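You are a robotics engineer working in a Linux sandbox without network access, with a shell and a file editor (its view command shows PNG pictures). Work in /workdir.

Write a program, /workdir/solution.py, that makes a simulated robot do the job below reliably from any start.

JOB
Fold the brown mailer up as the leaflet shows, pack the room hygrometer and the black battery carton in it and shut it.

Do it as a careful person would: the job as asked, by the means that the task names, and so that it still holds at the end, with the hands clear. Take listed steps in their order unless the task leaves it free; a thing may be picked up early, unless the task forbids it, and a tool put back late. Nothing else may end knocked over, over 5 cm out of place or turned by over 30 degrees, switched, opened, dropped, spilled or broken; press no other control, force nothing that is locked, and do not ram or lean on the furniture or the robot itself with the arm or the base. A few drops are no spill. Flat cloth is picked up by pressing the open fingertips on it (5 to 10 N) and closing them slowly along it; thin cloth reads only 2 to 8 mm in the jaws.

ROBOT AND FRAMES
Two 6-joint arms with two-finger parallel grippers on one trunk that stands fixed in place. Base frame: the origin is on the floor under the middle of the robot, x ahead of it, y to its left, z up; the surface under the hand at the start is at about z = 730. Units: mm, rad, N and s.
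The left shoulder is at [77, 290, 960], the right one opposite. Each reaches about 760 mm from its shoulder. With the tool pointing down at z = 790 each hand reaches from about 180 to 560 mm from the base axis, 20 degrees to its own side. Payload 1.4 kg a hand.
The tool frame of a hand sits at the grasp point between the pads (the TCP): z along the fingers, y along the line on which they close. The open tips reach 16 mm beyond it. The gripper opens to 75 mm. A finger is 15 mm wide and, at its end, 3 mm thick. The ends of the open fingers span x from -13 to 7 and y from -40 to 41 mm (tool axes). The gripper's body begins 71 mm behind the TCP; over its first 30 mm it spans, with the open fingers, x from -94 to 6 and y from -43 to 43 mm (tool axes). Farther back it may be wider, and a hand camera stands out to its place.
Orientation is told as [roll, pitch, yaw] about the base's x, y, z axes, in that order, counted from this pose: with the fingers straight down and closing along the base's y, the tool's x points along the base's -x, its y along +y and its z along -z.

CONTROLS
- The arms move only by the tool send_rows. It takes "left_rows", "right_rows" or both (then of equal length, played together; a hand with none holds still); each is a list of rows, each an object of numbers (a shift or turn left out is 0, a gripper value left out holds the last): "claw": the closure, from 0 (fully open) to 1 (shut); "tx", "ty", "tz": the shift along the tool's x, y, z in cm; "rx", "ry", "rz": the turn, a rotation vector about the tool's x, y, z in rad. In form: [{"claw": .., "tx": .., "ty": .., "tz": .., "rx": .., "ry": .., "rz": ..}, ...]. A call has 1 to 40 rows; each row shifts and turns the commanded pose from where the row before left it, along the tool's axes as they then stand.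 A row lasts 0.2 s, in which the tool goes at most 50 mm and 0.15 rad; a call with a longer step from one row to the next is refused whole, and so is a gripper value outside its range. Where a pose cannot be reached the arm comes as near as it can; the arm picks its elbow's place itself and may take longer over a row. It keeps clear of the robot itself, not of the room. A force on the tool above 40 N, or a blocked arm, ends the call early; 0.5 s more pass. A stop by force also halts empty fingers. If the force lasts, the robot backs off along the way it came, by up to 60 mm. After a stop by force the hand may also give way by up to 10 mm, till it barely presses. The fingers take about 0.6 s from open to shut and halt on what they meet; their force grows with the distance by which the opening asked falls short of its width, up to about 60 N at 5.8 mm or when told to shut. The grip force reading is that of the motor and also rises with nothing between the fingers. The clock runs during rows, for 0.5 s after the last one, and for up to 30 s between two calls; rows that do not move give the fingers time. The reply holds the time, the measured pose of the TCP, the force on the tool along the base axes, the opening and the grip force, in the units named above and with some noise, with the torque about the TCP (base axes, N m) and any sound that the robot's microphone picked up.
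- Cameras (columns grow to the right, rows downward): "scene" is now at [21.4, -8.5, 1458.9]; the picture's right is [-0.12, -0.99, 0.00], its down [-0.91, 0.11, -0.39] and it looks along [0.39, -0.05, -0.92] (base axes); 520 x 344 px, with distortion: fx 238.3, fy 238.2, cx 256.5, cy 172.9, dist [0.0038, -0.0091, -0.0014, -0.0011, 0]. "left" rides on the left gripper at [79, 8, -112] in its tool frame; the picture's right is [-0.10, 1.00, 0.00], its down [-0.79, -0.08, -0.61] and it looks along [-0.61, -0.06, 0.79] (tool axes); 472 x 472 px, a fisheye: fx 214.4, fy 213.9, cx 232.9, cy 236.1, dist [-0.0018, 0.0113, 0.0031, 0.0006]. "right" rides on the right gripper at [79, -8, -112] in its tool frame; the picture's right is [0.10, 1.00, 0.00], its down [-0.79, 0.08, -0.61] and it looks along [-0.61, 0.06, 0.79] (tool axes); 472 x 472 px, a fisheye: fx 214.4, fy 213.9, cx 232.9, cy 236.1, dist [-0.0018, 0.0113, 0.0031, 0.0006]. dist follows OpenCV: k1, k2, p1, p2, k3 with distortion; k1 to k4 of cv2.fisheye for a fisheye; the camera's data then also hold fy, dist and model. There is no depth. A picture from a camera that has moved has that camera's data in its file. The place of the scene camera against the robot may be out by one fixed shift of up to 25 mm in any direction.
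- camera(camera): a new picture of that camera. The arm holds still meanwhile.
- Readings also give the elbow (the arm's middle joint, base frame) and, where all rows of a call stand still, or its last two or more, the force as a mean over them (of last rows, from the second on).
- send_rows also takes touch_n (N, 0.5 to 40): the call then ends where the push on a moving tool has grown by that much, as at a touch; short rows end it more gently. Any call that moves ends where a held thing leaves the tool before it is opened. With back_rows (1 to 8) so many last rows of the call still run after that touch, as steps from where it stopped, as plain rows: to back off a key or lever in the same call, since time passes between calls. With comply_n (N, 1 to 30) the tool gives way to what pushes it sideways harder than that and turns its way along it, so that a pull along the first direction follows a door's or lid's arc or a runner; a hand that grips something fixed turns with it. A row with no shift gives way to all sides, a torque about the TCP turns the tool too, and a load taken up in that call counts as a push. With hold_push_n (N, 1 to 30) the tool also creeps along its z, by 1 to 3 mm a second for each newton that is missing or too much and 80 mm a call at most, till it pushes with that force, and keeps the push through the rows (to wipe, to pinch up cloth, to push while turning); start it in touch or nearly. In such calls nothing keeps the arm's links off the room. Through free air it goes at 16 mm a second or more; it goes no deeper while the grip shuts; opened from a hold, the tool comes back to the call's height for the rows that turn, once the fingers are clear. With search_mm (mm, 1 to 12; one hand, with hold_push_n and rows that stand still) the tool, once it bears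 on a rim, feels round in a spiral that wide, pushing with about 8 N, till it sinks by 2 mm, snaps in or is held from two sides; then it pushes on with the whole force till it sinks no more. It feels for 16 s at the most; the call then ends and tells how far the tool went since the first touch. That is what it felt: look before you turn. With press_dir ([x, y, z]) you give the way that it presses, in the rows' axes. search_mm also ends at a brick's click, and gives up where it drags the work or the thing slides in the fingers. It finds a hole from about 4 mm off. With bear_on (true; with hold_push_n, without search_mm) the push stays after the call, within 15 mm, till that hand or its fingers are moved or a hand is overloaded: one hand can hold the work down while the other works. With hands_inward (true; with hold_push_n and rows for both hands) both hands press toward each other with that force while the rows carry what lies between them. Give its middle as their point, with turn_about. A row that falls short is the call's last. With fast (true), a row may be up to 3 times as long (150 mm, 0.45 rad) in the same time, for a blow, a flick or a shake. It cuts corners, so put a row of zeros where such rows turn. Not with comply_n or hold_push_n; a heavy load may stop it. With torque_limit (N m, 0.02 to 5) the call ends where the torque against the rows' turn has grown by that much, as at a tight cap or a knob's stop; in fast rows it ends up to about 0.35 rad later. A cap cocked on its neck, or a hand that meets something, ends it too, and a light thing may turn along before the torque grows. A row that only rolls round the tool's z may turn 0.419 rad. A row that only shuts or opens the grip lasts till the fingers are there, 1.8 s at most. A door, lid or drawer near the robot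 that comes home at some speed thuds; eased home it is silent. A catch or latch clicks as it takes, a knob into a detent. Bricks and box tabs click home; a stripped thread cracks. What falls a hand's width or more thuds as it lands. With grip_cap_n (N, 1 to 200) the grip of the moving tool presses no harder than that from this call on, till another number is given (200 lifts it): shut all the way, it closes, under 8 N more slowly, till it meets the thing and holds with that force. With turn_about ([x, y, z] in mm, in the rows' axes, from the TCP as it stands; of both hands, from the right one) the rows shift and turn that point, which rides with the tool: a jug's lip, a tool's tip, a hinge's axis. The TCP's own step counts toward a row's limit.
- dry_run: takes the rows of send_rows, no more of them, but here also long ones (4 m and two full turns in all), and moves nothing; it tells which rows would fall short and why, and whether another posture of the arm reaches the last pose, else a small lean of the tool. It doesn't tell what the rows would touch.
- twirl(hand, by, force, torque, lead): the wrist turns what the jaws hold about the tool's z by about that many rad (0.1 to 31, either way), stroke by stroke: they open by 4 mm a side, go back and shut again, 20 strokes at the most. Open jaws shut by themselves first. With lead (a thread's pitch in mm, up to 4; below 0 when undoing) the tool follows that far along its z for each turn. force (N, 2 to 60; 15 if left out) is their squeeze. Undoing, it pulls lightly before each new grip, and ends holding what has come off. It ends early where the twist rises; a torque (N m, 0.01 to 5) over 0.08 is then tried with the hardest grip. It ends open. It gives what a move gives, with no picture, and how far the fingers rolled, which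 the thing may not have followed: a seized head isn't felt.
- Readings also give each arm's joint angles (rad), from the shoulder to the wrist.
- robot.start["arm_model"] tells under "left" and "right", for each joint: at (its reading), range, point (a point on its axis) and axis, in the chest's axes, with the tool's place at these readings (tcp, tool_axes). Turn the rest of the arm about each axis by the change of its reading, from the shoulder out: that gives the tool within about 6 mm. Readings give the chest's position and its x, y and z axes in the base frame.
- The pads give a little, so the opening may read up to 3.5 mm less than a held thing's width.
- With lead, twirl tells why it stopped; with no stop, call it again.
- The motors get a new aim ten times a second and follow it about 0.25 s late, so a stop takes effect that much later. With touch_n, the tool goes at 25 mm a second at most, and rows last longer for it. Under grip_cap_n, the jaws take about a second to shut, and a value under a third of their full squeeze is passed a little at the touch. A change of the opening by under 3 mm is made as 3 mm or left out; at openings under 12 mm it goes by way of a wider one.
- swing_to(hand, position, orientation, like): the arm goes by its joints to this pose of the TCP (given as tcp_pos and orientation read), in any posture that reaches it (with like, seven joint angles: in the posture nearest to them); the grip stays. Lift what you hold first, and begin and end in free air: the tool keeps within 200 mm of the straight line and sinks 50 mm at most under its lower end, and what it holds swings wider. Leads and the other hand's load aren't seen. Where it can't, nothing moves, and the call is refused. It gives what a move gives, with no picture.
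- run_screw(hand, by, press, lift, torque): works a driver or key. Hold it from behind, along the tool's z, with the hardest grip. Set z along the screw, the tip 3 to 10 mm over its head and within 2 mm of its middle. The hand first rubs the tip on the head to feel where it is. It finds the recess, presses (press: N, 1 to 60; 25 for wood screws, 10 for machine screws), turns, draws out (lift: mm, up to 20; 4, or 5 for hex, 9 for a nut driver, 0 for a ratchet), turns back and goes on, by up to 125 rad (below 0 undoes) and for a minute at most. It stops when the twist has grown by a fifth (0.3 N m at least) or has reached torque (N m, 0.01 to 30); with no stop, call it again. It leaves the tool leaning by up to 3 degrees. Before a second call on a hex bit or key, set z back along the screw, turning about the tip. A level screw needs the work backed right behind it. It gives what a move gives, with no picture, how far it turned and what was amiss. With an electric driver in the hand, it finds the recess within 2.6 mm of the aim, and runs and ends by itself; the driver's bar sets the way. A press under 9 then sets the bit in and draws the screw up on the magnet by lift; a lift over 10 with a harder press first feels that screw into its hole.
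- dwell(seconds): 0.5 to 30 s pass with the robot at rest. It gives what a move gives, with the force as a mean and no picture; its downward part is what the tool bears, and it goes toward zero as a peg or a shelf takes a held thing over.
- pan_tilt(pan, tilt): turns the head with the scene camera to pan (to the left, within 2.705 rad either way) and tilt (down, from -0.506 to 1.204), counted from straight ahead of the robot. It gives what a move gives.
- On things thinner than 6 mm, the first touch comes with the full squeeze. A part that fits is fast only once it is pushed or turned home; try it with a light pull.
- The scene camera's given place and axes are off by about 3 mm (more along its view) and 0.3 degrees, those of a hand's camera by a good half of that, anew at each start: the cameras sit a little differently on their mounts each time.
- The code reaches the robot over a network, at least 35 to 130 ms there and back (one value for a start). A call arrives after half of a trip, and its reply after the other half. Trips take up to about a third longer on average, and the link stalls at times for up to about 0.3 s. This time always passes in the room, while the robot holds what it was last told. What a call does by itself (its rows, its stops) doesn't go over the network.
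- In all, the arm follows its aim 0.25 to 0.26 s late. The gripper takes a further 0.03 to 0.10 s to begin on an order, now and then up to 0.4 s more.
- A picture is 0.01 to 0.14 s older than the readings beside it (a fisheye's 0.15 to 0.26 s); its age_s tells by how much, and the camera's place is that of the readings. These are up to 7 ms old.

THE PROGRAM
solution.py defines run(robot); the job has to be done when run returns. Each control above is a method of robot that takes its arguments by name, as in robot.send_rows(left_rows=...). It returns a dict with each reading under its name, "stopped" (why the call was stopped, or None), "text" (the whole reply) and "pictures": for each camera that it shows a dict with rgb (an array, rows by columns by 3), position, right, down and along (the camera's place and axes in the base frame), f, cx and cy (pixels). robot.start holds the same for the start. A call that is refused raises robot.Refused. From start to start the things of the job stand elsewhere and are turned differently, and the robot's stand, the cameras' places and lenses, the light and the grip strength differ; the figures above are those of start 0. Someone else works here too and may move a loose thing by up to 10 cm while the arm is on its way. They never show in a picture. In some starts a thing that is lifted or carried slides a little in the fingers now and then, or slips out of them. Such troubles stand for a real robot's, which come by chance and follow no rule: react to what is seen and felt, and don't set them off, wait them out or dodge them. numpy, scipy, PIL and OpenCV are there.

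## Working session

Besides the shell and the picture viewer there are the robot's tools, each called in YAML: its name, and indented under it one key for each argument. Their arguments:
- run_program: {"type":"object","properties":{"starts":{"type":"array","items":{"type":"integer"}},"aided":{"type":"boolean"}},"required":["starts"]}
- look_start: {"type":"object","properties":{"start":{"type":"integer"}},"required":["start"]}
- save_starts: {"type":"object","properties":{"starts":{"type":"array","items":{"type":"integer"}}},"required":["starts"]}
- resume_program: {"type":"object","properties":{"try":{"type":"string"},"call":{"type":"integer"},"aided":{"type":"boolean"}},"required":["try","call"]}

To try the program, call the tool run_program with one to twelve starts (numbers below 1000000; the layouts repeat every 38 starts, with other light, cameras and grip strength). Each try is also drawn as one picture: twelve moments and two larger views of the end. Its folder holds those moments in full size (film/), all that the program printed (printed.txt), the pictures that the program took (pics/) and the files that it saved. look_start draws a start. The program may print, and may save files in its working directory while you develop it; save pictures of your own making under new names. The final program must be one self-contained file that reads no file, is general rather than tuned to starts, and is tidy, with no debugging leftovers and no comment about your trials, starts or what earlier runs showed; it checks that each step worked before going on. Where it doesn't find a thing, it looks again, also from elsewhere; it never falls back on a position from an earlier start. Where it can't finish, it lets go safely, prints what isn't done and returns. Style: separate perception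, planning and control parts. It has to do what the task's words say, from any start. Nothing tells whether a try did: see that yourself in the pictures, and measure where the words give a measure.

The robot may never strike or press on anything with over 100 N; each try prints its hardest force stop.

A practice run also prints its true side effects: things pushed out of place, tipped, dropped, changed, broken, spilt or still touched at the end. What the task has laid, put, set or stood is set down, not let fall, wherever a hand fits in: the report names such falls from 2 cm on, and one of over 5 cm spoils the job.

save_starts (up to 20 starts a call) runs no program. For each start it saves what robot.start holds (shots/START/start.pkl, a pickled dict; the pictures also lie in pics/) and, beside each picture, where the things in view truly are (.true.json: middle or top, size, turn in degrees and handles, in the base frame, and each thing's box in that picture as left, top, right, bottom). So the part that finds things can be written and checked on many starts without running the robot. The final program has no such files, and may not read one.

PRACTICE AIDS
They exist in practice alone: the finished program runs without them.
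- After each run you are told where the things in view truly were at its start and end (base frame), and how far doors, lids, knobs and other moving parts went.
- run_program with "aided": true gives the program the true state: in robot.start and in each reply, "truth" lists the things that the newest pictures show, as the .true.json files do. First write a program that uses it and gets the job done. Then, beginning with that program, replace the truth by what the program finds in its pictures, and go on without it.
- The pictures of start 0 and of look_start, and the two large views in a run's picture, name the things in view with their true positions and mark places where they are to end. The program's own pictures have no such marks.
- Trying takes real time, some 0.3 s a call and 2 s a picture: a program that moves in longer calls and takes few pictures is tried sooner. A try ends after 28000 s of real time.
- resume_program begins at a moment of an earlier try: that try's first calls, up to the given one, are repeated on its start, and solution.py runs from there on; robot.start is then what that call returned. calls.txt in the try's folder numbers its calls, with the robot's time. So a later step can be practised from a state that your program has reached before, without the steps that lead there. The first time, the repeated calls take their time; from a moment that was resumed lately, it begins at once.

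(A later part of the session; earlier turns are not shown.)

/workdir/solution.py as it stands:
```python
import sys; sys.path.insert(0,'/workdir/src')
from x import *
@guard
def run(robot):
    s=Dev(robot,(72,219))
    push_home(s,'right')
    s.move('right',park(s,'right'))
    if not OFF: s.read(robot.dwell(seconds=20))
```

```bash
cd /workdir; cat src/x.py
```

```text
from dev import *
K=Key
SIGN={'left':-1.0,'right':1.0};PRE={'left':'l','right':'r'}
def sided(h,yaw,out=0,lean_v=0): return tool(yaw*SIGN[h],-out*SIGN[h],lean_v)
def at(h,u,v,z): return vec(u*SIGN[h],v,z)
def park(s,h,z=930):
    b=s.belief;p=b.axes.T@(vec(300,330*SIDE[h],z)-b.origin)
    return K(p,b.axes.T@TOOL_DOWN,NO_FORCE,75,tip=TIP,swing=True)
def wallpt(u,r,th,off=0,sv=-1):
    return vec(u,sv*(66.5+r*np.cos(rad(th))-off*np.sin(rad(th))),1.4+r*np.sin(rad(th))+off*np.cos(rad(th)))
def known(s,doubt=4,**f):
    s.belief.expect(doubt,**{k:(v if OFF else s.ang.get(k,v)) for k,v in f.items()})
def drag(s,goal,yaw):
    b=s.belief;spin=(yaw-deg(b.mean[2])+180)%360-180;shift=b.axes.T@(vec(*goal,TABLE_Z)-b.origin);base=b.axes.T@about(UP,-90)
    mid=base@vec(0,np.clip(370-(b.origin[0]+goal[0])/2,-30,40),0)
    P={h:mid+about(UP,-spin/2)@base@at(h,112,0,2.8) for h in SIDE}
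    s.play({h:[K(P[h]+UP*50,base@sided(h,60,14,8),NO_FORCE,75,TIP,swing=True)] for h in SIDE})
    for h in SIDE: s.look(h)
    s.play({h:[K(P[h]+UP*8,gap=0),K(P[h],rows=2),K(force=-UP*6)] for h in SIDE})
    n=int(max(2,norm(shift)/15,abs(spin)/5));path=lambda h,t:about(UP,spin*t)@P[h]+shift*t
    s.play({h:[K(path(h,k/n),force=3.6*unit(path(h,k/n)-path(h,(k-1)/n))-UP*6,rows=1) for k in range(1,n+1)] for h in SIDE},rest=2)
    s.play({h:[K(s.where(h)[0]*vec(1,1,0)+UP*2.8,force=-UP*3,rows=2),K(s.where(h)[0]*vec(1,1,0)+UP*60,force=NO_FORCE),K(gap=75,rows=2)] for h in SIDE})
    b.mean[:3]=*goal,b.mean[2]+rad(spin);b.disturb(8,3)
    for h in SIDE: s.look(h)
def pinch(s,h,u,top=42,dn=22,cap=17):
    out=-Y;axis=np.cross(out,UP);R0=sided(h,90,15);sg=-np.sign(R0[:,1]@out);R=lambda a:about(axis,a)@R0
    F=s.belief.folds['F'];gap=63*np.cos(rad(F))+5;edge=vec(u,-66.5-63*np.cos(rad(F)),0);lean=-4
    s.move(h,K(edge+out*14+UP*30,R(lean),NO_FORCE,75,vec(6,-sg*37.5,16),swing=True));s.look(h)
    s.trim(h,K(edge+out*8+UP*12,gap=gap,tip=vec(6,-sg*gap/2,16)))
    s.move(h,K(edge+out*8,rows=2),K(force=-UP*6,rows=2),K(edge-out*9,force=-UP*6-out*5,rows=4),K(force=-UP*dn-out*5),K(force=-UP*dn,rows=1))
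    m=lambda:0 if OFF else s.torque(h)@axis
    o=f'   lean {lean}:{m():.2f}'
    for k in range(12):
        if m()<.1: break
        lean+=.6;s.move(h,K(axes=R(lean)));o+=f' {lean:.1f}:{m():.2f}'
    say(o)
    s.move(h,K(gap=0,rows=1),rest=1,grip_cap_n=7)
    pg=vec(6,sg*(gap if OFF else s.gap(h))/2,16);p1=s.aim(h,pg)[0]
    s.move(h,K(p1,R(lean+3),tip=pg,rows=2),rest=0)
    s.move(h,K(p1,R(lean+10),rows=3),grip_cap_n=cap,rest=0)
    s.move(h,K(p1,R(lean+top)),rest=0)
    if F<9:
        s.move(h,K(p1,gap=75,tip=vec(6,sg*37.5,16),force=-UP*12,rows=2),K(p1+UP*20,force=NO_FORCE),K(p1+UP*45,R(5)))
        known(s,F=.55*(top+F)-11);s.belief.disturb(6,2);see(s,h);return
    d=63*np.sin(rad(F))-1;lam=lean+top+3;s.skip=('F',);off=p1-vec(u,-66.5,2.8)
    def st(g): return K(wallpt(u,63-np.hypot(g,d),lam+deg(np.arctan2(d,g)),1.4)+off*vec(1,0,0),R(lean+top),-UP*7,g,vec(6,sg*g/2,16),rows=2)
    s.move(h,K(force=-UP*10,gap=54,tip=vec(6,sg*27,16),rows=2))
    s.move(h,*map(st,(42,30,20,12,6,0)),grip_cap_n=200,rest=3)
    s.move(h,K(wallpt(u,63-d,105),R(15)),K(wallpt(u,63-d,85),R(0),-UP*2),K(gap=50,rows=2),K(wallpt(u,85,90),force=NO_FORCE),K(gap=75,rows=1))
    known(s,F=65);s.belief.disturb(12,3);see(s,h);s.skip=()
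def see(s,h):
    for name,doubt in ((h,0),(h,15),('scene',25)):
        s.belief.disturb(doubt,doubt/4);fit=s.look(name)
        if OFF or fit.quality>.33: break
def shut(s,h,cap=200):
    for k in range(4):
        if OFF or s.gap(h)<4.5 and s.reply[h+'_finger_force']>.6*min(cap,55): return
        s.move(h,*([K(gap=9,rows=2)] if s.gap(h)<4.5 else []),K(gap=0,rows=1),rest=3,grip_cap_n=cap)
def grip_front(s,h,uu=70):
    u=uu*SIGN[h];R=sided(h,90,28);s.skip=('F',)
    s.move(h,K(vec(u,-76,80),R,NO_FORCE,60,TIP));s.trim(h,K(vec(u,-76,28)))
    s.move(h,K(vec(u,-66.5,28),gap=0,rows=5),K(force=-UP*8),grip_cap_n=200,rest=2);shut(s,h);known(s,F=90);s.belief.disturb(3,1)
def carry(s,h,goal,yaw):
    b=s.belief;spin=(yaw-deg(b.mean[2])+180)%360-180;shift=b.axes.T@(vec(*goal,TABLE_Z)-b.origin);p,R=s.aim(h);T=about(UP,spin);f=b.axes.T@s.arms[h].force
    s.move(h,K(force=NO_FORCE),K(T@p+shift,T@R,pace=10),K(force=f),rest=2)
    b.mean[:3]=*goal,b.mean[2]+rad(spin);b.disturb(6,3)
def overfold(s,h,top=48):
    p,R=s.aim(h);hinge=vec(p[0],-66.5,1.4);go=lambda a:K(hinge+about(-X,a)@(p-hinge),about(-X,a)@R)
    top=max(a for a in range(0,top+1,2) if joint_margin(s.joints(h,go(a).p,go(a).axes))>.04);say('top',top)
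    s.move(h,go(20),go(top),rest=2);s.move(h,go(20),go(0))
def ear(s,h,name,rho,r,e,off=-4.5):
    sv=-1 if name[1]=='f' else 1;f={**s.belief.folds,name:e}
    p=on_panel(name,f,SIGN[h]*(104.9+rho),sv*(66.5+r),off);return p,panel_frames(f)[0][INDEX[name]][:,2]
def sweep(s,h,n,R,rho,r,top):
    def key(e,f=1,**k):
        p,nn=ear(s,h,n,rho,r,e);return K(p,R(e),nn*f,**k)
    es=np.linspace(0,top,9)
    s.move(h,*map(key,es),rest=2)
    s.move(h,*[key(e,0) for e in np.linspace(top,.5*top-20,5)[1:]])
    known(s,**{n:.5*top})
def front_ear(s,h,top=168):
    n=PRE[h]+'fe';s.skip=(n,);R=lambda e:sided(h,np.interp(e,(0,180),(-55,90)),22)
    s.move(h,K(ear(s,h,n,45,110,-20)[0],R(0),NO_FORCE,75,TIP,swing=True));s.look(h)
    s.move(h,K(ear(s,h,n,45,22,-20)[0],gap=0))
    sweep(s,h,n,R,45,22,top)
    s.move(h,K(s.aim(h)[0]+at(h,15,0,80)),K(gap=75,rows=2));s.look(h);s.skip=()
def tilt(s,h,a):
    p,R=s.aim(h);pivot=at(h,108.3,0,0);T=about(Y*SIGN[h],a)
    return K(pivot+T@(p-pivot),T@R,-UP*3),K(p,R,s.belief.axes.T@s.arms[h].force)
def flat_back_ear(s,h,top=168):
    n=PRE[h]+'be';o=OTHER[h];s.skip=(n,);R=lambda e:sided(h,0,np.interp(e,(90,170),(48,25)),0)
    s.move(h,K(at(h,205,92,45),R(0),NO_FORCE,75,TIP,swing=True));s.look(h)
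    s.trim(h,K(at(h,195,92,11),gap=0))
    up,down=tilt(s,o,10);s.move(o,up,rest=2)
    s.move(h,K(at(h,143,92,11)),rest=2);s.move(o,down)
    def key(e,f=1.5,**k):
        p,nn=ear(s,h,n,40,25,e);return K(p,R(e),nn*f,**k)
    es=np.linspace(25,top,8)
    s.move(h,*map(key,es),key(top,3),rest=2)
    s.move(h,*[key(e,0) for e in (140,115,90,65)],K(at(h,135,90,100)),K(gap=75,rows=2))
    known(s,**{n:.5*top});s.look(h);s.skip=()
def grip_back_ear(s,h,lean):
    n=PRE[h]+'be';s.skip=(n,PRE[h]+'fe');tip=vec(-2,0,6)
    def pose(e=None):
        f=dict(s.belief.folds);f[n]=e or f[n];return on_panel(n,f,SIGN[h]*(104.9+42),66.5+24)
    lean=next(l for l in range(lean,30,2) if joint_margin(s.joints(h,pose()+UP*42,sided(h,0,-3,l),tip))>.12);R=sided(h,0,-3,lean);say('lean',lean)
    s.move(h,K(pose()+UP*42,R,NO_FORCE,75,tip,swing=True));s.look(h)
    s.trim(h,K(pose(),gap=50),K(pose(90),gap=10,rows=4));shut(s,h);s.move(h,K(force=-UP*8));known(s,**{n:90})
def turn_back(s,h,B):
    p,R=s.aim(h);hinge=vec(p[0],66.5,1.4);by=B-s.belief.folds['B'];n=int(abs(by)/10+1)
    s.move(h,*[K(hinge+about(X,a)@(p-hinge),about(X,a)@R) for a in np.linspace(0,by,n+1)[1:]],rest=2)
    known(s,B=B);s.belief.disturb(5,2)
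def let_go(s,h,by=60,gap=40):
    p,R=s.aim(h);s.move(h,K(force=NO_FORCE),K(gap=gap,rows=3),K(p-R[:,2]*by),K(gap=75,rows=2))
def raise_back(s,h):
    o=OTHER[h]
    grip_back_ear(s,o,-12);turn_back(s,o,50)
    grip_back_ear(s,h,-6);let_go(s,o,70);turn_back(s,h,88);s.move(h,K(force=-UP*10));stand(s,h,'B',o)
def let_go_front(s,h,F=72):
    p=s.aim(h)[0];s.move(h,K(force=NO_FORCE),K(p-Y*8,gap=50,rows=3),K(p-Y*10+UP*70),K(gap=75,rows=1));known(s,F=F);s.look(h)
def back_ear(s,h,top=160):
    n=PRE[h]+'be';s.skip=(n,);R=lambda e:sided(h,np.interp(e,(20,120),(0,70)),np.interp(e,(60,150),(48,30)),np.interp(e,(0,90),(0,25)))
    s.move(h,K(at(h,205,85,60),R(0),NO_FORCE,75,TIP,swing=True));s.look(h)
    s.move(h,K(at(h,190,85,35),gap=0),K(ear(s,h,n,45,32,-18)[0]))
    sweep(s,h,n,R,45,32,top)
    s.move(h,K(at(h,175,25,70)),K(gap=75,rows=2));s.look(h);s.skip=()
def roll_pose(h,a):
    o=np.interp(a,(0,50,104),(0,36,90));t=np.interp(a,(0,50,104,195,270),(0,7,7,95,90));f={PRE[h]+'o':o,PRE[h]+'t':t,PRE[h]+'i':a-o-t}
    return on_panel(PRE[h]+'i',f,SIGN[h]*226,-8,-1.4),panel_frames(f)[0][INDEX[PRE[h]+'i']][:,2],f
def firm(s,h):
    for k in range(3):
        if OFF or s.reply[h+'_finger_force']>50: break
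        s.move(h,K(),grip_cap_n=25);s.move(h,K(),rest=2,grip_cap_n=200)
def clamp_ears(s,h):
    o=OTHER[h];s.skip=(PRE[h]+'fe',PRE[h]+'be');R=sided(h,0,0,22);p=at(h,105,3,14)
    s.move(h,K(p-R[:,2]*95,R,NO_FORCE,75,TIP,swing=True));s.look(h)
    s.trim(h,K(p,gap=40),K(gap=0,rows=5),rest=4,grip_cap_n=12);s.move(h,K(force=-UP*8))
    let_go(s,o,70);s.move(o,K(at(o,90,-76,110),sided(o,90,28),swing=True));s.look(o);grip_front(s,o,75);s.mark('clamp')
    stand(s,o,'F',h)
    s.move(h,K(force=NO_FORCE),rest=1);s.move(h,K(),rest=2,grip_cap_n=200);firm(s,h)
    let_go_front(s,o,88);carry(s,h,(392,25),-90);s.move(h,K(force=-UP*8));s.look(o)
def under_chain(s,h,lv=21):
    o=OTHER[h];s.skip=tuple(PRE[h]+k for k in('o','t','i','fe','be'));R=lambda out:sided(h,0,out,lv)
    s.move(h,K(at(h,275,-8,50),R(48),NO_FORCE,75,TIP,swing=True));s.look(h)
    s.trim(h,K(at(h,265,-8,11),gap=0))
    up,down=tilt(s,o,8);s.move(o,up,rest=2)
    s.move(h,K(at(h,215,-8,11)),rest=2);s.move(o,down)
def roll_key(h,a,lv=21):
    p,nn,f=roll_pose(h,a);g=np.interp(a,(50,110),(0,64));out=45;push=np.interp(a,(0,100,125,180),(1,2,4,5))
    if a>=170:
        d=at(h,110,-8,18)-p;g=min(75,norm(d));out=deg(np.arctan2(-d[2],abs(d[0])))*np.interp(a,(235,265),(1,0));push*=np.interp(a,(180,240),(1,0))
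    return K(p,sided(h,0,out,lv),nn*push,g,vec(0,SIGN[h]*g/2,16),rows=3)
def roll(s,h):
    under_chain(s,h);key=lambda a:roll_key(h,a);o=OTHER[h];down,level=tilt(s,o,-3);down.force=-UP*10;s.move(o,down)
    for part in ((20,40,60),(80,100,120),(140,155,170),(185,200),(215,230),(245,260)):
        s.move(h,*map(key,part));s.belief.expect(5,**roll_pose(h,part[-1])[2])
    s.move(o,level);s.mark('rolled')
def seat(s,h,v=-8,lv=21):
    s.move(h,K(at(h,100,v,18),sided(h,0,0,lv),NO_FORCE,28,TIP,rows=2))
    for attempt in range(3):
        heard=''
        for k in range(4):
            s.move(h,K(gap=22,force=NO_FORCE,rows=2),K(at(h,104,v,18)),K(gap=0,rows=2),rest=4,grip_cap_n=200);heard+=s.reply['text']
            if s.gap(h)<10.5: break
        s.move(h,K(s.where(h)[0]),rest=3,grip_cap_n=7);heard+=s.reply['text']
        for f in (8,14,19):
            s.move(h,K(force=-UP*f),rest=3);heard+=s.reply['text']
            if 'click' in heard: break
        if 'click' in heard: break
    s.belief.expect(3,**{PRE[h]+'o':90,PRE[h]+'t':82,PRE[h]+'i':98})
def press_wall(s,h,f=8,v=-12):
    s.move(h,K(at(h,105,v,95),sided(h,90,8),NO_FORCE,75,TIP,swing=True));s.look(h)
    s.trim(h,K(at(h,105,v,72),gap=50),K(at(h,105,v,66)),K(force=-UP*f),rest=2)
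def leave_wall(s,h):
    s.move(h,K(force=NO_FORCE),K(gap=40,rows=4),K(at(h,105,-8,110)),K(gap=75),rest=2,grip_cap_n=200);s.look(h)
def hold_wall(s,h):
    s.move(h,K(at(h,104.5,-8,14),force=NO_FORCE,gap=30,rows=4),K(gap=0,rows=3),K(force=-UP*8),rest=3,grip_cap_n=200);firm(s,h)
def stand(s,h,name,eye,goal=88.5):
    sv=-1 if name=='F' else 1
    for k in range(3):
        s.look(eye);by=goal-s.belief.folds[name]
        if abs(by)<1: return
        p,R=s.aim(h);hinge=vec(p[0],66.5*sv,1.4);T=about(X*sv,by);s.move(h,K(hinge+T@(p-hinge),T@R),rest=2);s.belief.expect(2,**{name:goal})
def lidpt(s,u,d,off=0): return on_panel('L',s.belief.folds,u,129.4+d,off)
def grip_lid(s,h,u=72):
    s.skip=('L','T',PRE[h]+'w');R=sided(h,90,45);p=lidpt(s,u*SIGN[h],112)
    s.move(h,K(p-R[:,2]*105,R,NO_FORCE,75,TIP,swing=True));s.look(h);p=lidpt(s,u*SIGN[h],112)
    s.trim(h,K(p),K(gap=0,rows=4),K(force=-UP*10),rest=2,grip_cap_n=200);shut(s,h)
def wing(s,h,e,w=42,d=85,off=-4.5):
    n=PRE[h]+'w';f={**s.belief.folds,n:e}
    return on_panel(n,f,SIGN[h]*(97.1+w),129.4+d,off),panel_frames(f)[0][INDEX[n]][:,2]
def fold_wing(s,h,top=170):
    n=PRE[h]+'w';s.skip=(n,);R=lambda e:sided(h,np.interp(e,(0,60,170),(70,60,0)),np.interp(e,(0,90,170),(45,40,15)),np.interp(e,(60,160),(0,48)))
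    p=wing(s,h,-25)[0]
    s.move(h,K(p-R(0)[:,2]*70,R(0),NO_FORCE,75,TIP,swing=True));s.look(h)
    s.trim(h,K(gap=0,rows=3),K(wing(s,h,-25)[0]))
    def key(e,f=3):
        p,nn=wing(s,h,e);return K(p,R(e),nn*f)
    s.move(h,*[key(e,5) for e in (0,20,40,60,80,100,120,140,155,top)],key(top,7),rest=2)
    s.move(h,*[key(e,0) for e in (140,115,90,65)],K(at(h,150,10,210)),K(gap=75,rows=2))
    known(s,**{n:.52*top});s.look(h);s.skip=()
def tuckpt(L,T,u,rho,off=0): return on_panel('T',{**dict.fromkeys(FOLDS,0),'B':90,'L':L,'T':T},u,259+rho,off)
def finger(R,g,toward,x=5): return vec(x,np.sign(R[:,1]@toward)*g/2,16)
def crease_tuck(s,h,top=150,rho=36,grip=78):
    s.skip=('L','T');R=sided(h,90,40);u=30*SIGN[h];L=0;hinge=vec(u,74,64.4)
    def key(T,g=0,f=8,**k):
        p=tuckpt(L,T,u,rho,-1.4);return K(p,about(X,np.interp(T,(0,grip,grip+10,top),(0,grip,grip-2,grip-20)))@R,f*unit(hinge-p),g,finger(R,max(g,2.8),Y),**k)
    s.move(h,K(force=NO_FORCE),K(gap=24,rows=3))
    s.trim(h,K(tuckpt(L,0,u,rho),R,tip=vec(5,0,16)),K(gap=0,rows=3),rest=2,grip_cap_n=200);shut(s,h)
    s.move(h,key(0),*map(key,np.linspace(0,grip,5)[1:]),rest=1)
    s.move(h,key(grip+10,16,rows=2),key(grip+22,26,rows=2))
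    follow(s,h,[key(T,32,rows=2) for T in np.linspace(grip+34,top,4)]);s.mark('over')
    s.arms[h].bias*=.3
    s.move(h,*[key(T,34,f) for T,f in((125,3),(105,2),(85,0),(68,0))]);let_go(s,h,70,40)
    known(s,T=.52*top,L=L+3);s.belief.disturb(4,2)
def follow(s,h,keys,gain=.8,**kw):
    arm=s.arms[h]
    for key in keys:
        arm.bias=np.clip(arm.bias+gain*(arm.wanted-arm.q),-.16,.16);s.move(h,key,**kw)
def wedge(h,L,T,lv,u=0,rho=40,extra=0,out=45):
    R=about(X,lv)@sided(h,90,out);p=tuckpt(L,T,u,rho,-1.4)
    across=about(X,lv)@Y;normal=about(X,L)@Y
    g=min(75,(tuckpt(L,0,u,0,-1.4)-p)@normal/(across@normal)+extra);sg=-np.sign(R[:,1]@Y)
    return p,R,g,vec(5,sg*g/2,16)
def grip_wing(s,h,lv=64):
    n=PRE[h]+'w';s.skip=(n,);R=sided(h,0,0,lv);p=lambda:wing(s,h,s.belief.folds[n],36,48,0)[0]
    s.move(h,K(p()-R[:,2]*60,R,NO_FORCE,75,TIP,swing=True));s.look(h)
    s.trim(h,K(p(),gap=40),K(gap=0,rows=4),rest=2,grip_cap_n=200);shut(s,h);s.move(h,K(force=-UP*8))
def wedge_key(h,L,T,lv,extra,f=NO_FORCE,out=45,**k):
    p,R,g,tip=wedge(h,L,T,lv,extra=extra,out=out);return K(p,R,f,g,tip,**k)
def lid_angle(s): return s.belief.folds['L']+s.belief.folds['B']-90
def fold_tuck(s,h):
    s.skip=('L','T')
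    k=wedge_key(h,lid_angle(s),s.belief.folds['T'],0,50);s.move(h,K(s.aim(h)[0]+UP*45),K(k.p+UP*28,k.axes,NO_FORCE,75,k.tip,swing=True));s.look(h)
    L,T0=lid_angle(s),s.belief.folds['T'];s.trim(h,wedge_key(h,L,T0,0,50),K(force=-UP*3))
    follow(s,h,[wedge_key(h,np.interp(T,(T0,118),(L,10)),T,np.interp(T,(T0,110),(0,-16)),np.interp(T,(70,118),(30,6)),-UP*3,rows=2) for T in np.linspace(T0,118,6)[1:]])
    follow(s,h,[wedge_key(h,10,120,-16,0,-UP*3,rows=2)],rest=3)
def close_lid(s,h):
    s.skip=('L','T');s.arms[h].bias*=.4
    follow(s,h,[wedge_key(h,L,120,-26+L,0,out=np.interp(L,(20,70),(45,25))) for L in (20,30,40,50,60,67,74)],gain=0)
    s.mark('in')
def push_home(s,h):
    R=s.aim(h)[1];g=s.gap(h);p=s.where(h,finger(R,g,UP))[0];R1=sided(h,90,20,8)
    s.move(h,K(p,R,-UP*3,g,finger(R,g,UP),rows=1),K(p,R1,-UP*4,75,finger(R,75,UP),rows=6))
    for z,f in ((85,4),(75,5),(66,6),(66,12)): s.move(h,K(vec(p[0],p[1]-4,z),force=-UP*f),rest=2)
    s.move(h,K(force=NO_FORCE),K(vec(p[0],p[1],170)),rest=3)
```

```bash
cd /workdir; ls runs | tr '\n' ' '; ls runs/073_start24 | head -30; for r in runs/0[4-7]*; do echo "== $r $(wc -l < $r/log.txt 2>/dev/null) $(head -1 $r/log.txt | cut -c1-30) .. $(tail -1 $r/log.txt | cut -c1-30)"; done
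```

```text
003_start0 004_start0 005_start0 006_start0 007_start33 008_start33 009_start33 010_start33 011_start33 012_start24 013_start24 014_start5 015_start24 016_start5 017_start5 018_start5 019_start5 020_start24 021_start24 022_start20 023_start33 024_start24 025_start33 026_start24 027_start24 028_start24 029_start24 030_start5 031_start5 032_start37 033_start37 034_start37 035_start37 036_start37 037_start37 038_start37 039_start37 040_start24 041_start17 041_start23 041_start24 042_start24 043_start24 044_start24 045_start24 046_start24 047_start24 048_start24 049_start24 050_start24 051_start24 052_start24 053_start24 054_start24 055_start24 056_start24 057_start24 058_start24 059_start24 060_start24 061_start24 062_start24 063_start24 064_start24 065_start24 066_start24 067_start24 068_start24 069_start24 070_start24 071_start24 072_start24 073_start24 calls.txt
film
film.png
log.txt
printed.txt
solution.py
== runs/040_start24 42 0 LOOK l q0.53 c3 n154 tip -16 .. EXC Refused('1.000268013502369
== runs/041_start17 29 0 LOOK l q0.63 c1 n156 tip -16 .. == mark 23 pinched
== runs/041_start23 31 0 LOOK l q0.55 c0 n153 tip -15 .. == mark 25 pinched
== runs/041_start24 30 0 LOOK l q0.53 c3 n154 tip -16 .. == mark 24 pinched
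== runs/042_start24 47 0 LOOK l q0.53 c3 n154 tip -16 .. EXC Trouble('stopped in row 12
== runs/043_start24 44 0 LOOK l q0.53 c3 n154 tip -16 .. EXC Trouble('the left hand can
== runs/044_start24 70 34 grip_fron:57 l -71,-77,81 e .. EXC Trouble('a pose was out of
== runs/045_start24 70 34 grip_fron:61 l -71,-75,81 e .. 94 roll:140 l -108,-23,12 e-3,
== runs/046_start24 19 58 pull_back:111 r 104,88,90 e .. EXC Trouble('a pose was out of
== runs/047_start24 25 49 under_cha:138 r 275,-11,47  .. 71 roll:153 r 75,-6,47 e-30,2,
== runs/048_start24 17 49 under_cha:138 r 275,-11,47  .. 63 LOOK r q0.49 c2 n101 tip 10
== runs/049_start24 8 61 run:6 r 99,-7,31 e-5,1,7 r- .. 68 LOOK r q0.55 c2 n96 tip 105
== runs/050_start24 18 61 run:6 r 99,-7,31 e-5,1,7 r- .. 72 run:16 r 104,-6,93 e0,2,3 F
== runs/051_start24 13 61 run:6 r 99,-7,31 e-5,1,7 r- .. 73 run:15 r 104,-6,93 e0,2,3 F
== runs/052_start24 12 55 roll:151 r 180,-5,97 e-2,3, .. 65 LOOK r q0.57 c1 n103 tip 10
== runs/053_start24 70 58 let_go_fr:120 l -63,-67,101 .. == mark 121 left
== runs/054_start24 71 58 let_go_fr:120 l -62,-66,101 .. == mark 121 left
== runs/055_start24 19 108 roll:152 l -267,-9,127 e-2 .. == mark 124 left
== runs/056_start24 12 118 LOOK s q0.68 c1 n42 box5,3 .. EXC Trouble('stopped in row 9 
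== runs/057_start24 15 126 run:6 l -102,-2,37 e2,7,9  .. 139 LOOK s q0.35 c0 n43 box-8,
== runs/058_start24 31 108 roll:152 l -267,-9,127 e-2 .. 135 LOOK l q0.52 c3 n59 tip -1
== runs/059_start24 97 42 front_ear:83 r 148,-88,108  .. EXC Trouble('stopped in row 6 
== runs/060_start24 7 128 palm:174 r 96,10,24 e-4,-1 .. EXC Trouble('stopped in row 4 
== runs/061_start24 7 128 palm:175 r 98,-50,76 e-2,- .. EXC Trouble('stopped in row 9 
== runs/062_start24 82 lean -4 .. EXC Trouble('stopped in row 2 
== runs/063_start24 7 151 run:6 l -94,-7,21 e6,1,3 F .. 157 run:14 l -101,-9,114 e4,-1
== runs/064_start24 35 151 seat:159 l -94,-7,21 e6,1, .. == mark 182 wing
== runs/065_start24 43 175 fold_wing:195 r 184,95,198 .. 213 LOOK s q0.33 c2 n47 box1,6
== runs/066_start24 21 202 close_lid:222 r 0,32,242 e .. == mark 220 in
== runs/067_start24 33 193 grip_wing:220 l -97,-25,13 .. == mark 222 in
== runs/068_start24 18 202 grip_wing:220 l -97,-27,13 .. == mark 217 wedge
== runs/069_start24 18 193 crease_tu:206 r 72,68,178  .. == mark 208 wedge
== runs/070_start24 23 193 run:6 l -309,-96,200 e-1,1 .. == mark 212 wedge
== runs/071_start24 8 193 run:6 l -308,-96,200 e-1,1 .. EXC Trouble('the right hand ca
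== runs/072_start24 31 193 run:6 l -308,-96,200 e-1,1 .. == mark 219 in
== runs/073_start24 8 220 push_home:244 r -2,-22,87  .. 226 run:7 r 348,-92,200 e0,-3,
```

View /workdir/start0/pics/000_scene.png

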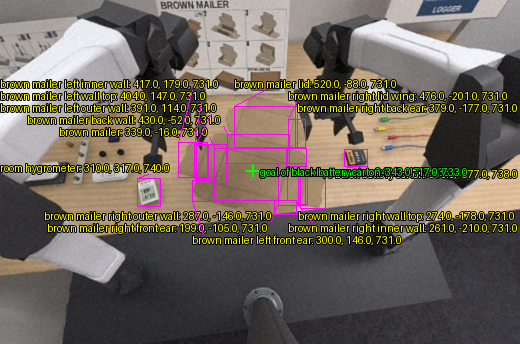

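```bash
cd /workdir; for r in 059 062 064 065 072; do echo "=== $r"; cat runs/${r}_start24/solution.py; done; cut -c1-170 runs/062_start24/log.txt
```

```text
=== 059
import sys; sys.path.insert(0,'/workdir/src')
from x import *
@guard
def run(robot):
    s=Dev(robot,(45,41))
    front_ear(s,'right');flat_back_ear(s,'right')
    let_go_front(s,'left');s.move('left',park(s,'left'));grip_front(s,'right')
    front_ear(s,'left');flat_back_ear(s,'left');carry(s,'right',(350,25),-90);let_go_front(s,'right');s.mark('ears')
    raise_back(s,'right');s.mark('B')
    clamp_ears(s,'left');s.mark('clamped')
    roll(s,'right');squeeze(s,'right');seat(s,'right');hold_wall(s,'right');s.mark('right')
    let_go(s,'left',100);roll(s,'left');squeeze(s,'left');seat(s,'left');leave_wall(s,'left');s.mark('left')
=== 062
import sys; sys.path.insert(0,'/workdir/src')
from x import *
@guard
def run(robot):
    s=Dev(robot,(59,82))
    raise_back(s,'right');s.mark('B')
    clamp_ears(s,'left');s.mark('clamped')
    roll(s,'right');squeeze(s,'right');hold_wall(s,'right');s.mark('right')
    let_go(s,'left',100);roll(s,'left');squeeze(s,'left');leave_wall(s,'left');s.mark('left')
=== 064
import sys; sys.path.insert(0,'/workdir/src')
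from x import *
@guard
def run(robot):
    s=Dev(robot,(62,150))
    s.belief.expect(3,rt=82,ri=98)
    seat(s,'left');leave_wall(s,'left');leave_wall(s,'right')
    for h in SIDE:
        s.move(OTHER[h],K(at(OTHER[h],200,-20,140),swing=True));press_wall(s,h,17);s.move(h,K(force=NO_FORCE),K(at(h,130,-20,130)),K(gap=75,rows=2))
    s.move('right',K(at('right',200,-20,140),sided('right',30,20,20)));s.look('right');s.mark('walls')
    grip_lid(s,'left');s.mark('lid')
    fold_wing(s,'right');s.mark('wing')
=== 065
import sys; sys.path.insert(0,'/workdir/src')
from x import *
@guard
def run(robot):
    s=Dev(robot,(64,174))
    fold_wing(s,'right');s.skip=('L','T','lw')
    let_go(s,'left',80);s.move('left',K(at('left',210,20,200),swing=True))
    grip_lid(s,'right');fold_wing(s,'left');s.move('left',K(at('left',260,-30,200),swing=True));s.mark('wings');s.skip=('L','T')
    s.move('right',K(force=NO_FORCE),K(gap=20,rows=2));crease_tuck(s,'right');s.mark('tuck')
    close_lid(s,'right')
=== 072
import sys; sys.path.insert(0,'/workdir/src')
from x import *
@guard
def run(robot):
    s=Dev(robot,(65,192))
    s.move('left',park(s,'left'))
    crease_tuck(s,'right');s.mark('creased')
    fold_tuck(s,'right');s.mark('wedge')
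    if not OFF and s.ang['T']<90: return
    close_lid(s,'right')
lean -4
83 grip_back:107 l -102,91,87 e1,-1,2 F-2,-5,1 g75 box1,3,2,y1   
84 LOOK l q0.45 c4 n104 tip -100,91,89 box2,2,2,y0 
85 grip_back:108 l -106,90,39 e-1,-1,-4 F1,-2,0 g10 box2,2,2,y0   
86 shut:58 l -106,90,39 e-1,0,-4 F0,0,2 g2/58 box-2,2,2,y-1 F=73 lbe=94 ro=0  
87 grip_back:108 l -107,91,39 e-2,0,-5 F1,1,11 g2/58 box-2,2,2,y-1   
88 turn_back:111 l -106,48,43 e-1,-1,-4 F2,3,5 g2/58 box-3,-3,1,y-1 B=50  
lean -6
89 grip_back:107 r 107,51,89 e-1,0,0 F3,-4,-0 g74 box-3,-3,1,y0 rw=1  
90 LOOK r q0.63 c4 n110 tip 107,58,90 box-1,2,1,y2  B~49(50) lbe~94(94)
91 grip_back:108 r 106,50,48 e1,0,1 F3,-4,0 g10 box-1,2,1,y1 rbe=83  
92 shut:58 r 101,51,48 e-4,1,1 F2,-1,0 g2/58 box-0,2,2,y2 lbe=93 rbe=92  
93 grip_back:108 r 100,51,46 e-4,2,-1 F-2,5,13 g2/58 box-0,2,1,y2   
94 let_go:114 l -103,3,95 e-2,1,-0 F1,2,-1 g75 box-0,1,2,y2 lbe=90  
95 turn_back:111 r 99,24,28 e-6,-2,1 r-1,3,-1 F0,0,8 g2/58 box-0,1,1,y2 B=88  
96 raise_bac:118 r 99,22,25 e-6,-3,-2 r-1,3,-1 F2,-2,15 g2/58 box-0,1,2,y2   
97 LOOK l q0.53 c4 n57 tip -104,6,92 box-1,3,2,y1  B~87(88) rbe~94(92) lbe~92(90)
== mark 97 B
98 clamp_ear:136 l -103,-31,106 e2,1,2 F1,-1,-2 g75 box-0,3,2,y1   
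99 LOOK l q0.62 c6 n87 tip -100,-27,106 box1,5,2,y1 
100 clamp_ear:137 l -104,2,11 e1,-1,-3 F-1,-2,2 g2/14 box1,5,1,y1 lbe=91 lfe=90  
101 clamp_ear:137 l -107,2,10 e-2,-1,-4 F1,0,9 g3/14 box1,5,1,y1 F=74  
102 let_go:114 r 102,-9,88 e0,1,2 F-1,2,-0 g75 box0,6,1,y2 F=75 lbe=90 rbe=87  
103 clamp_ear:138 r 91,-78,108 e1,-2,-1 F-3,1,-1 g75 box0,6,1,y2   
104 LOOK r q0.57 c5 n80 tip 90,-83,108 box0,4,1,y1  rbe~91(87)
105 grip_fron:61 r 81,-80,76 e6,-4,-4 F1,0,2 g60 box0,4,1,y1   
106 grip_fron:61 r 74,-76,28 e-1,0,-0 F0,1,1 g60 box0,4,1,y1 rfe=85  
107 grip_fron:62 r 69,-69,27 e-6,-3,-1 F-1,-1,10 g2/58 box-2,3,1,y2 B=91 F=88 lbe=91 rbe=86  
== mark 107 clamp
108 LOOK l q0.59 c3 n44 tip -105,-1,5 box2,3,1,y1  F~87(88) rfe~91(85)
109 clamp_ear:140 l -103,0,7 e-2,-2,-8 F0,-1,-7 g3/14 box2,3,2,y0 B=90  
110 clamp_ear:140 l -103,0,7 e-2,-2,-8 F2,2,-7 g2/58 box2,3,2,y0   
111 let_go_fr:120 r 73,-72,104 e-5,5,6 F0,1,-1 g74 box2,5,10,y-1,t1 lfe=91  
112 LOOK r q0.54 c15 n75 tip 75,-71,98 box2,5,10,y-0,t1  F~88(88)
113 carry:65 l -100,41,10 e-3,-6,-5 F-2,-3,-0 g2/58 box4,39,5,y-1,t1 L=-1  
114 clamp_ear:141 l -106,-5,5 e-5,-7,-10 F0,-2,9 g2/58 box-0,-4,2,y0 L=-2 lfe=90 ro=1  
115 LOOK r q0.63 c1 n80 tip 74,-103,103 box-1,2,2,y1 
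== mark 115 clamped
116 under_cha:144 r 275,-12,47 e0,-4,-3 F-1,0,2 g74 box-1,2,2,y1   
117 LOOK r q0.65 c4 n68 tip 270,-16,48 box-3,1,2,y1 
118 under_cha:145 r 263,-10,14 e-2,-2,3 F0,-2,2 g0/43 box-3,1,1,y1   
119 under_cha:146 l -114,-3,6 e-9,-8,-9 r-1,2,0 F2,2,-0 g2/58 box-9,-0,12,y1,t5 lbe=90 lo=5  
120 under_cha:147 r 215,-8,12 e0,0,1 F1,1,-2 g0/43 box-11,1,12,y1,t5 lbe=91  
121 under_cha:147 l -111,-1,5 e-8,-6,-10 F-4,-3,6 g2/58 box-9,3,1,y1 lfe=91 lo=1 ri=4 ro=10 rt=5  
122 roll:154 l -111,-1,5 e-9,-6,-10 r-2,0,2 F-6,-3,9 g2/58 box-8,4,1,y1 B=91 ro=9  
123 roll:156 r 179,-5,98 e-2,3,6 F2,0,-4 g11 box-6,4,1,y1 B=90 ri=8 ro=45 rt=9  
124 roll:156 r 81,-11,113 e-2,-3,1 F4,-2,3 g64 box-6,4,1,y1 B=89 rbe=90 rfe=90 ri=12 ro=90 rt=14  
125 roll:156 r 57,-13,69 e2,-6,-7 F0,1,4 g75 box-6,4,1,y1 ro=89 rt=75  
126 roll:156 r 56,-11,49 e0,-3,0 F0,0,1 g63 box-6,4,1,y1 ri=15 ro=88 rt=99  
127 roll:156 r 65,-6,34 e-5,2,6 F2,-3,4 g40 box-5,4,1,y1 ri=38 ro=89 rt=98  
128 roll:156 r 82,-5,24 e-9,3,6 r0,3,0 F5,-3,2 g22/31 box-5,4,1,y1 ri=65 rt=97  
129 roll:157 l -108,0,5 e-5,-5,-9 F1,4,3 g2/58 box-5,4,2,y1 rt=96  
== mark 129 rolled
130 squeeze:159 r 92,-4,29 e-9,4,3 r0,2,-0 F-1,-1,-3 g26 box-4,3,2,y0 ri=58 rt=97  
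131 squeeze:161 r 95,-9,24 e-9,-1,0 r-1,3,-0 F0,0,17 g18/53 box-5,3,1,y0 ri=78 rt=87  
132 squeeze:161 r 100,-15,13 e-4,-7,-7 r-2,1,0 F-3,2,12 g9/52 box-4,2,2,y0 B=90 F=87 lbe=90 lfe=90 ri=110 ro=90 rt=70  
133 squeeze:161 r 103,-14,9 e-1,-6,-7 F-3,2,12 g8/58 box-0,-0,1,y0 lbe=89 lfe=89  
134 squeeze:161 r 104,-15,5 e0,-7,-7 F-3,2,12 g8/58 box2,-1,1,y0 lo=0 ri=101 rt=80  
135 hold_wall:170 r 102,-7,13 e-2,1,-1 F-3,2,11 g9/50 box-0,-1,1,y0 lbe=90 lfe=90 ri=99 rt=82  ['heard: click, click']
== mark 135 right
136 let_go:114 l -106,-33,108 e-2,0,0 F1,1,-1 g75 box-0,-1,2,y0 B=89 lbe=86  
137 under_cha:144 l -278,-10,46 e-2,-2,-2 F2,-2,2 g75 box-0,-1,2,y0   
138 LOOK l q0.56 c4 n68 tip -275,-10,46 box1,-1,2,y-0  rbe~86(90) rfe~85(90) ro~90(90) rt~91(82) ri~79(99) lbe~90(86)
139 under_cha:145 l -263,-12,9 e2,-4,-2 F-1,0,1 g0/39 box1,-1,2,y-0   
140 under_cha:146 r 108,-6,16 e0,2,2 F-2,3,2 g9/50 box4,-3,16,y-1,t8   
141 under_cha:147 l -215,-10,12 e0,-2,1 F-3,1,-1 g0/38 box4,-3,16,y-0,t8 lo=2  
142 under_cha:147 r 104,-7,14 e-2,1,-1 F3,-3,9 g9/50 box2,-2,4,y-0,t1 li=6 lo=12 lt=6 ri=98  
143 roll:154 r 104,-7,13 e-1,1,-1 F4,-3,10 g9/51 box2,-2,1,y-0 lo=13 lt=7  
144 roll:156 l -178,-9,96 e3,-1,3 F-2,4,-2 g11 box2,-2,1,y-0 lbe=87 li=7 lo=50 lt=8  
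145 roll:156 l -79,-16,111 e4,-8,-2 F-1,-1,2 g64 box2,-2,1,y-0 lbe=90 li=14 lo=90 lt=23  
146 roll:156 l -59,-14,67 e-4,-6,-9 F-1,0,4 g74 box2,-2,1,y-0 li=12 lt=79  
147 roll:156 l -57,-10,48 e-1,-2,-1 F1,0,1 g61 box2,-2,1,y-0 li=13 lt=99 rt=83  
148 roll:156 l -69,-7,32 e1,1,4 F-1,-3,2 g41 box2,-1,1,y-0 li=39  
149 roll:156 l -87,-5,24 e5,3,7 r0,-2,-0 F-6,-3,5 g22/34 box2,-1,1,y-0 li=66 lo=89 lt=96  
150 roll:157 r 105,-5,15 e-1,3,0 F-4,2,5 g9/50 box3,-1,2,y-0   
== mark 150 rolled
151 squeeze:159 l -95,-7,27 e6,1,1 F0,0,-2 g26 box3,-2,2,y-0 li=59 lt=97 rt=82  
152 squeeze:161 l -100,-8,26 e4,0,2 r0,-2,-0 F-3,0,19 g17/58 box3,-2,1,y-0 li=83 lt=84 rt=83  
153 squeeze:161 l -105,-14,13 e-1,-6,-7 F2,1,12 g9/48 box3,-2,1,y-0 li=110 lo=90 lt=70  
154 squeeze:161 l -106,-17,9 e-2,-9,-7 F2,1,13 g8/58 box2,-2,1,y-0 li=109 lt=71  
155 squeeze:161 l -109,-22,3 e-5,-14,-9 r-2,0,-0 F0,-1,4 g22 box2,-2,1,y-0 li=103 lt=76  ['stopped in row 2 (left hand): the force on the tool passed its limit a']
EXC Trouble('stopped in row 2 (left hand): the force on the tool passed its limit at 40 N (the readings are from after the stop); the commanded pose is now the measured o
```

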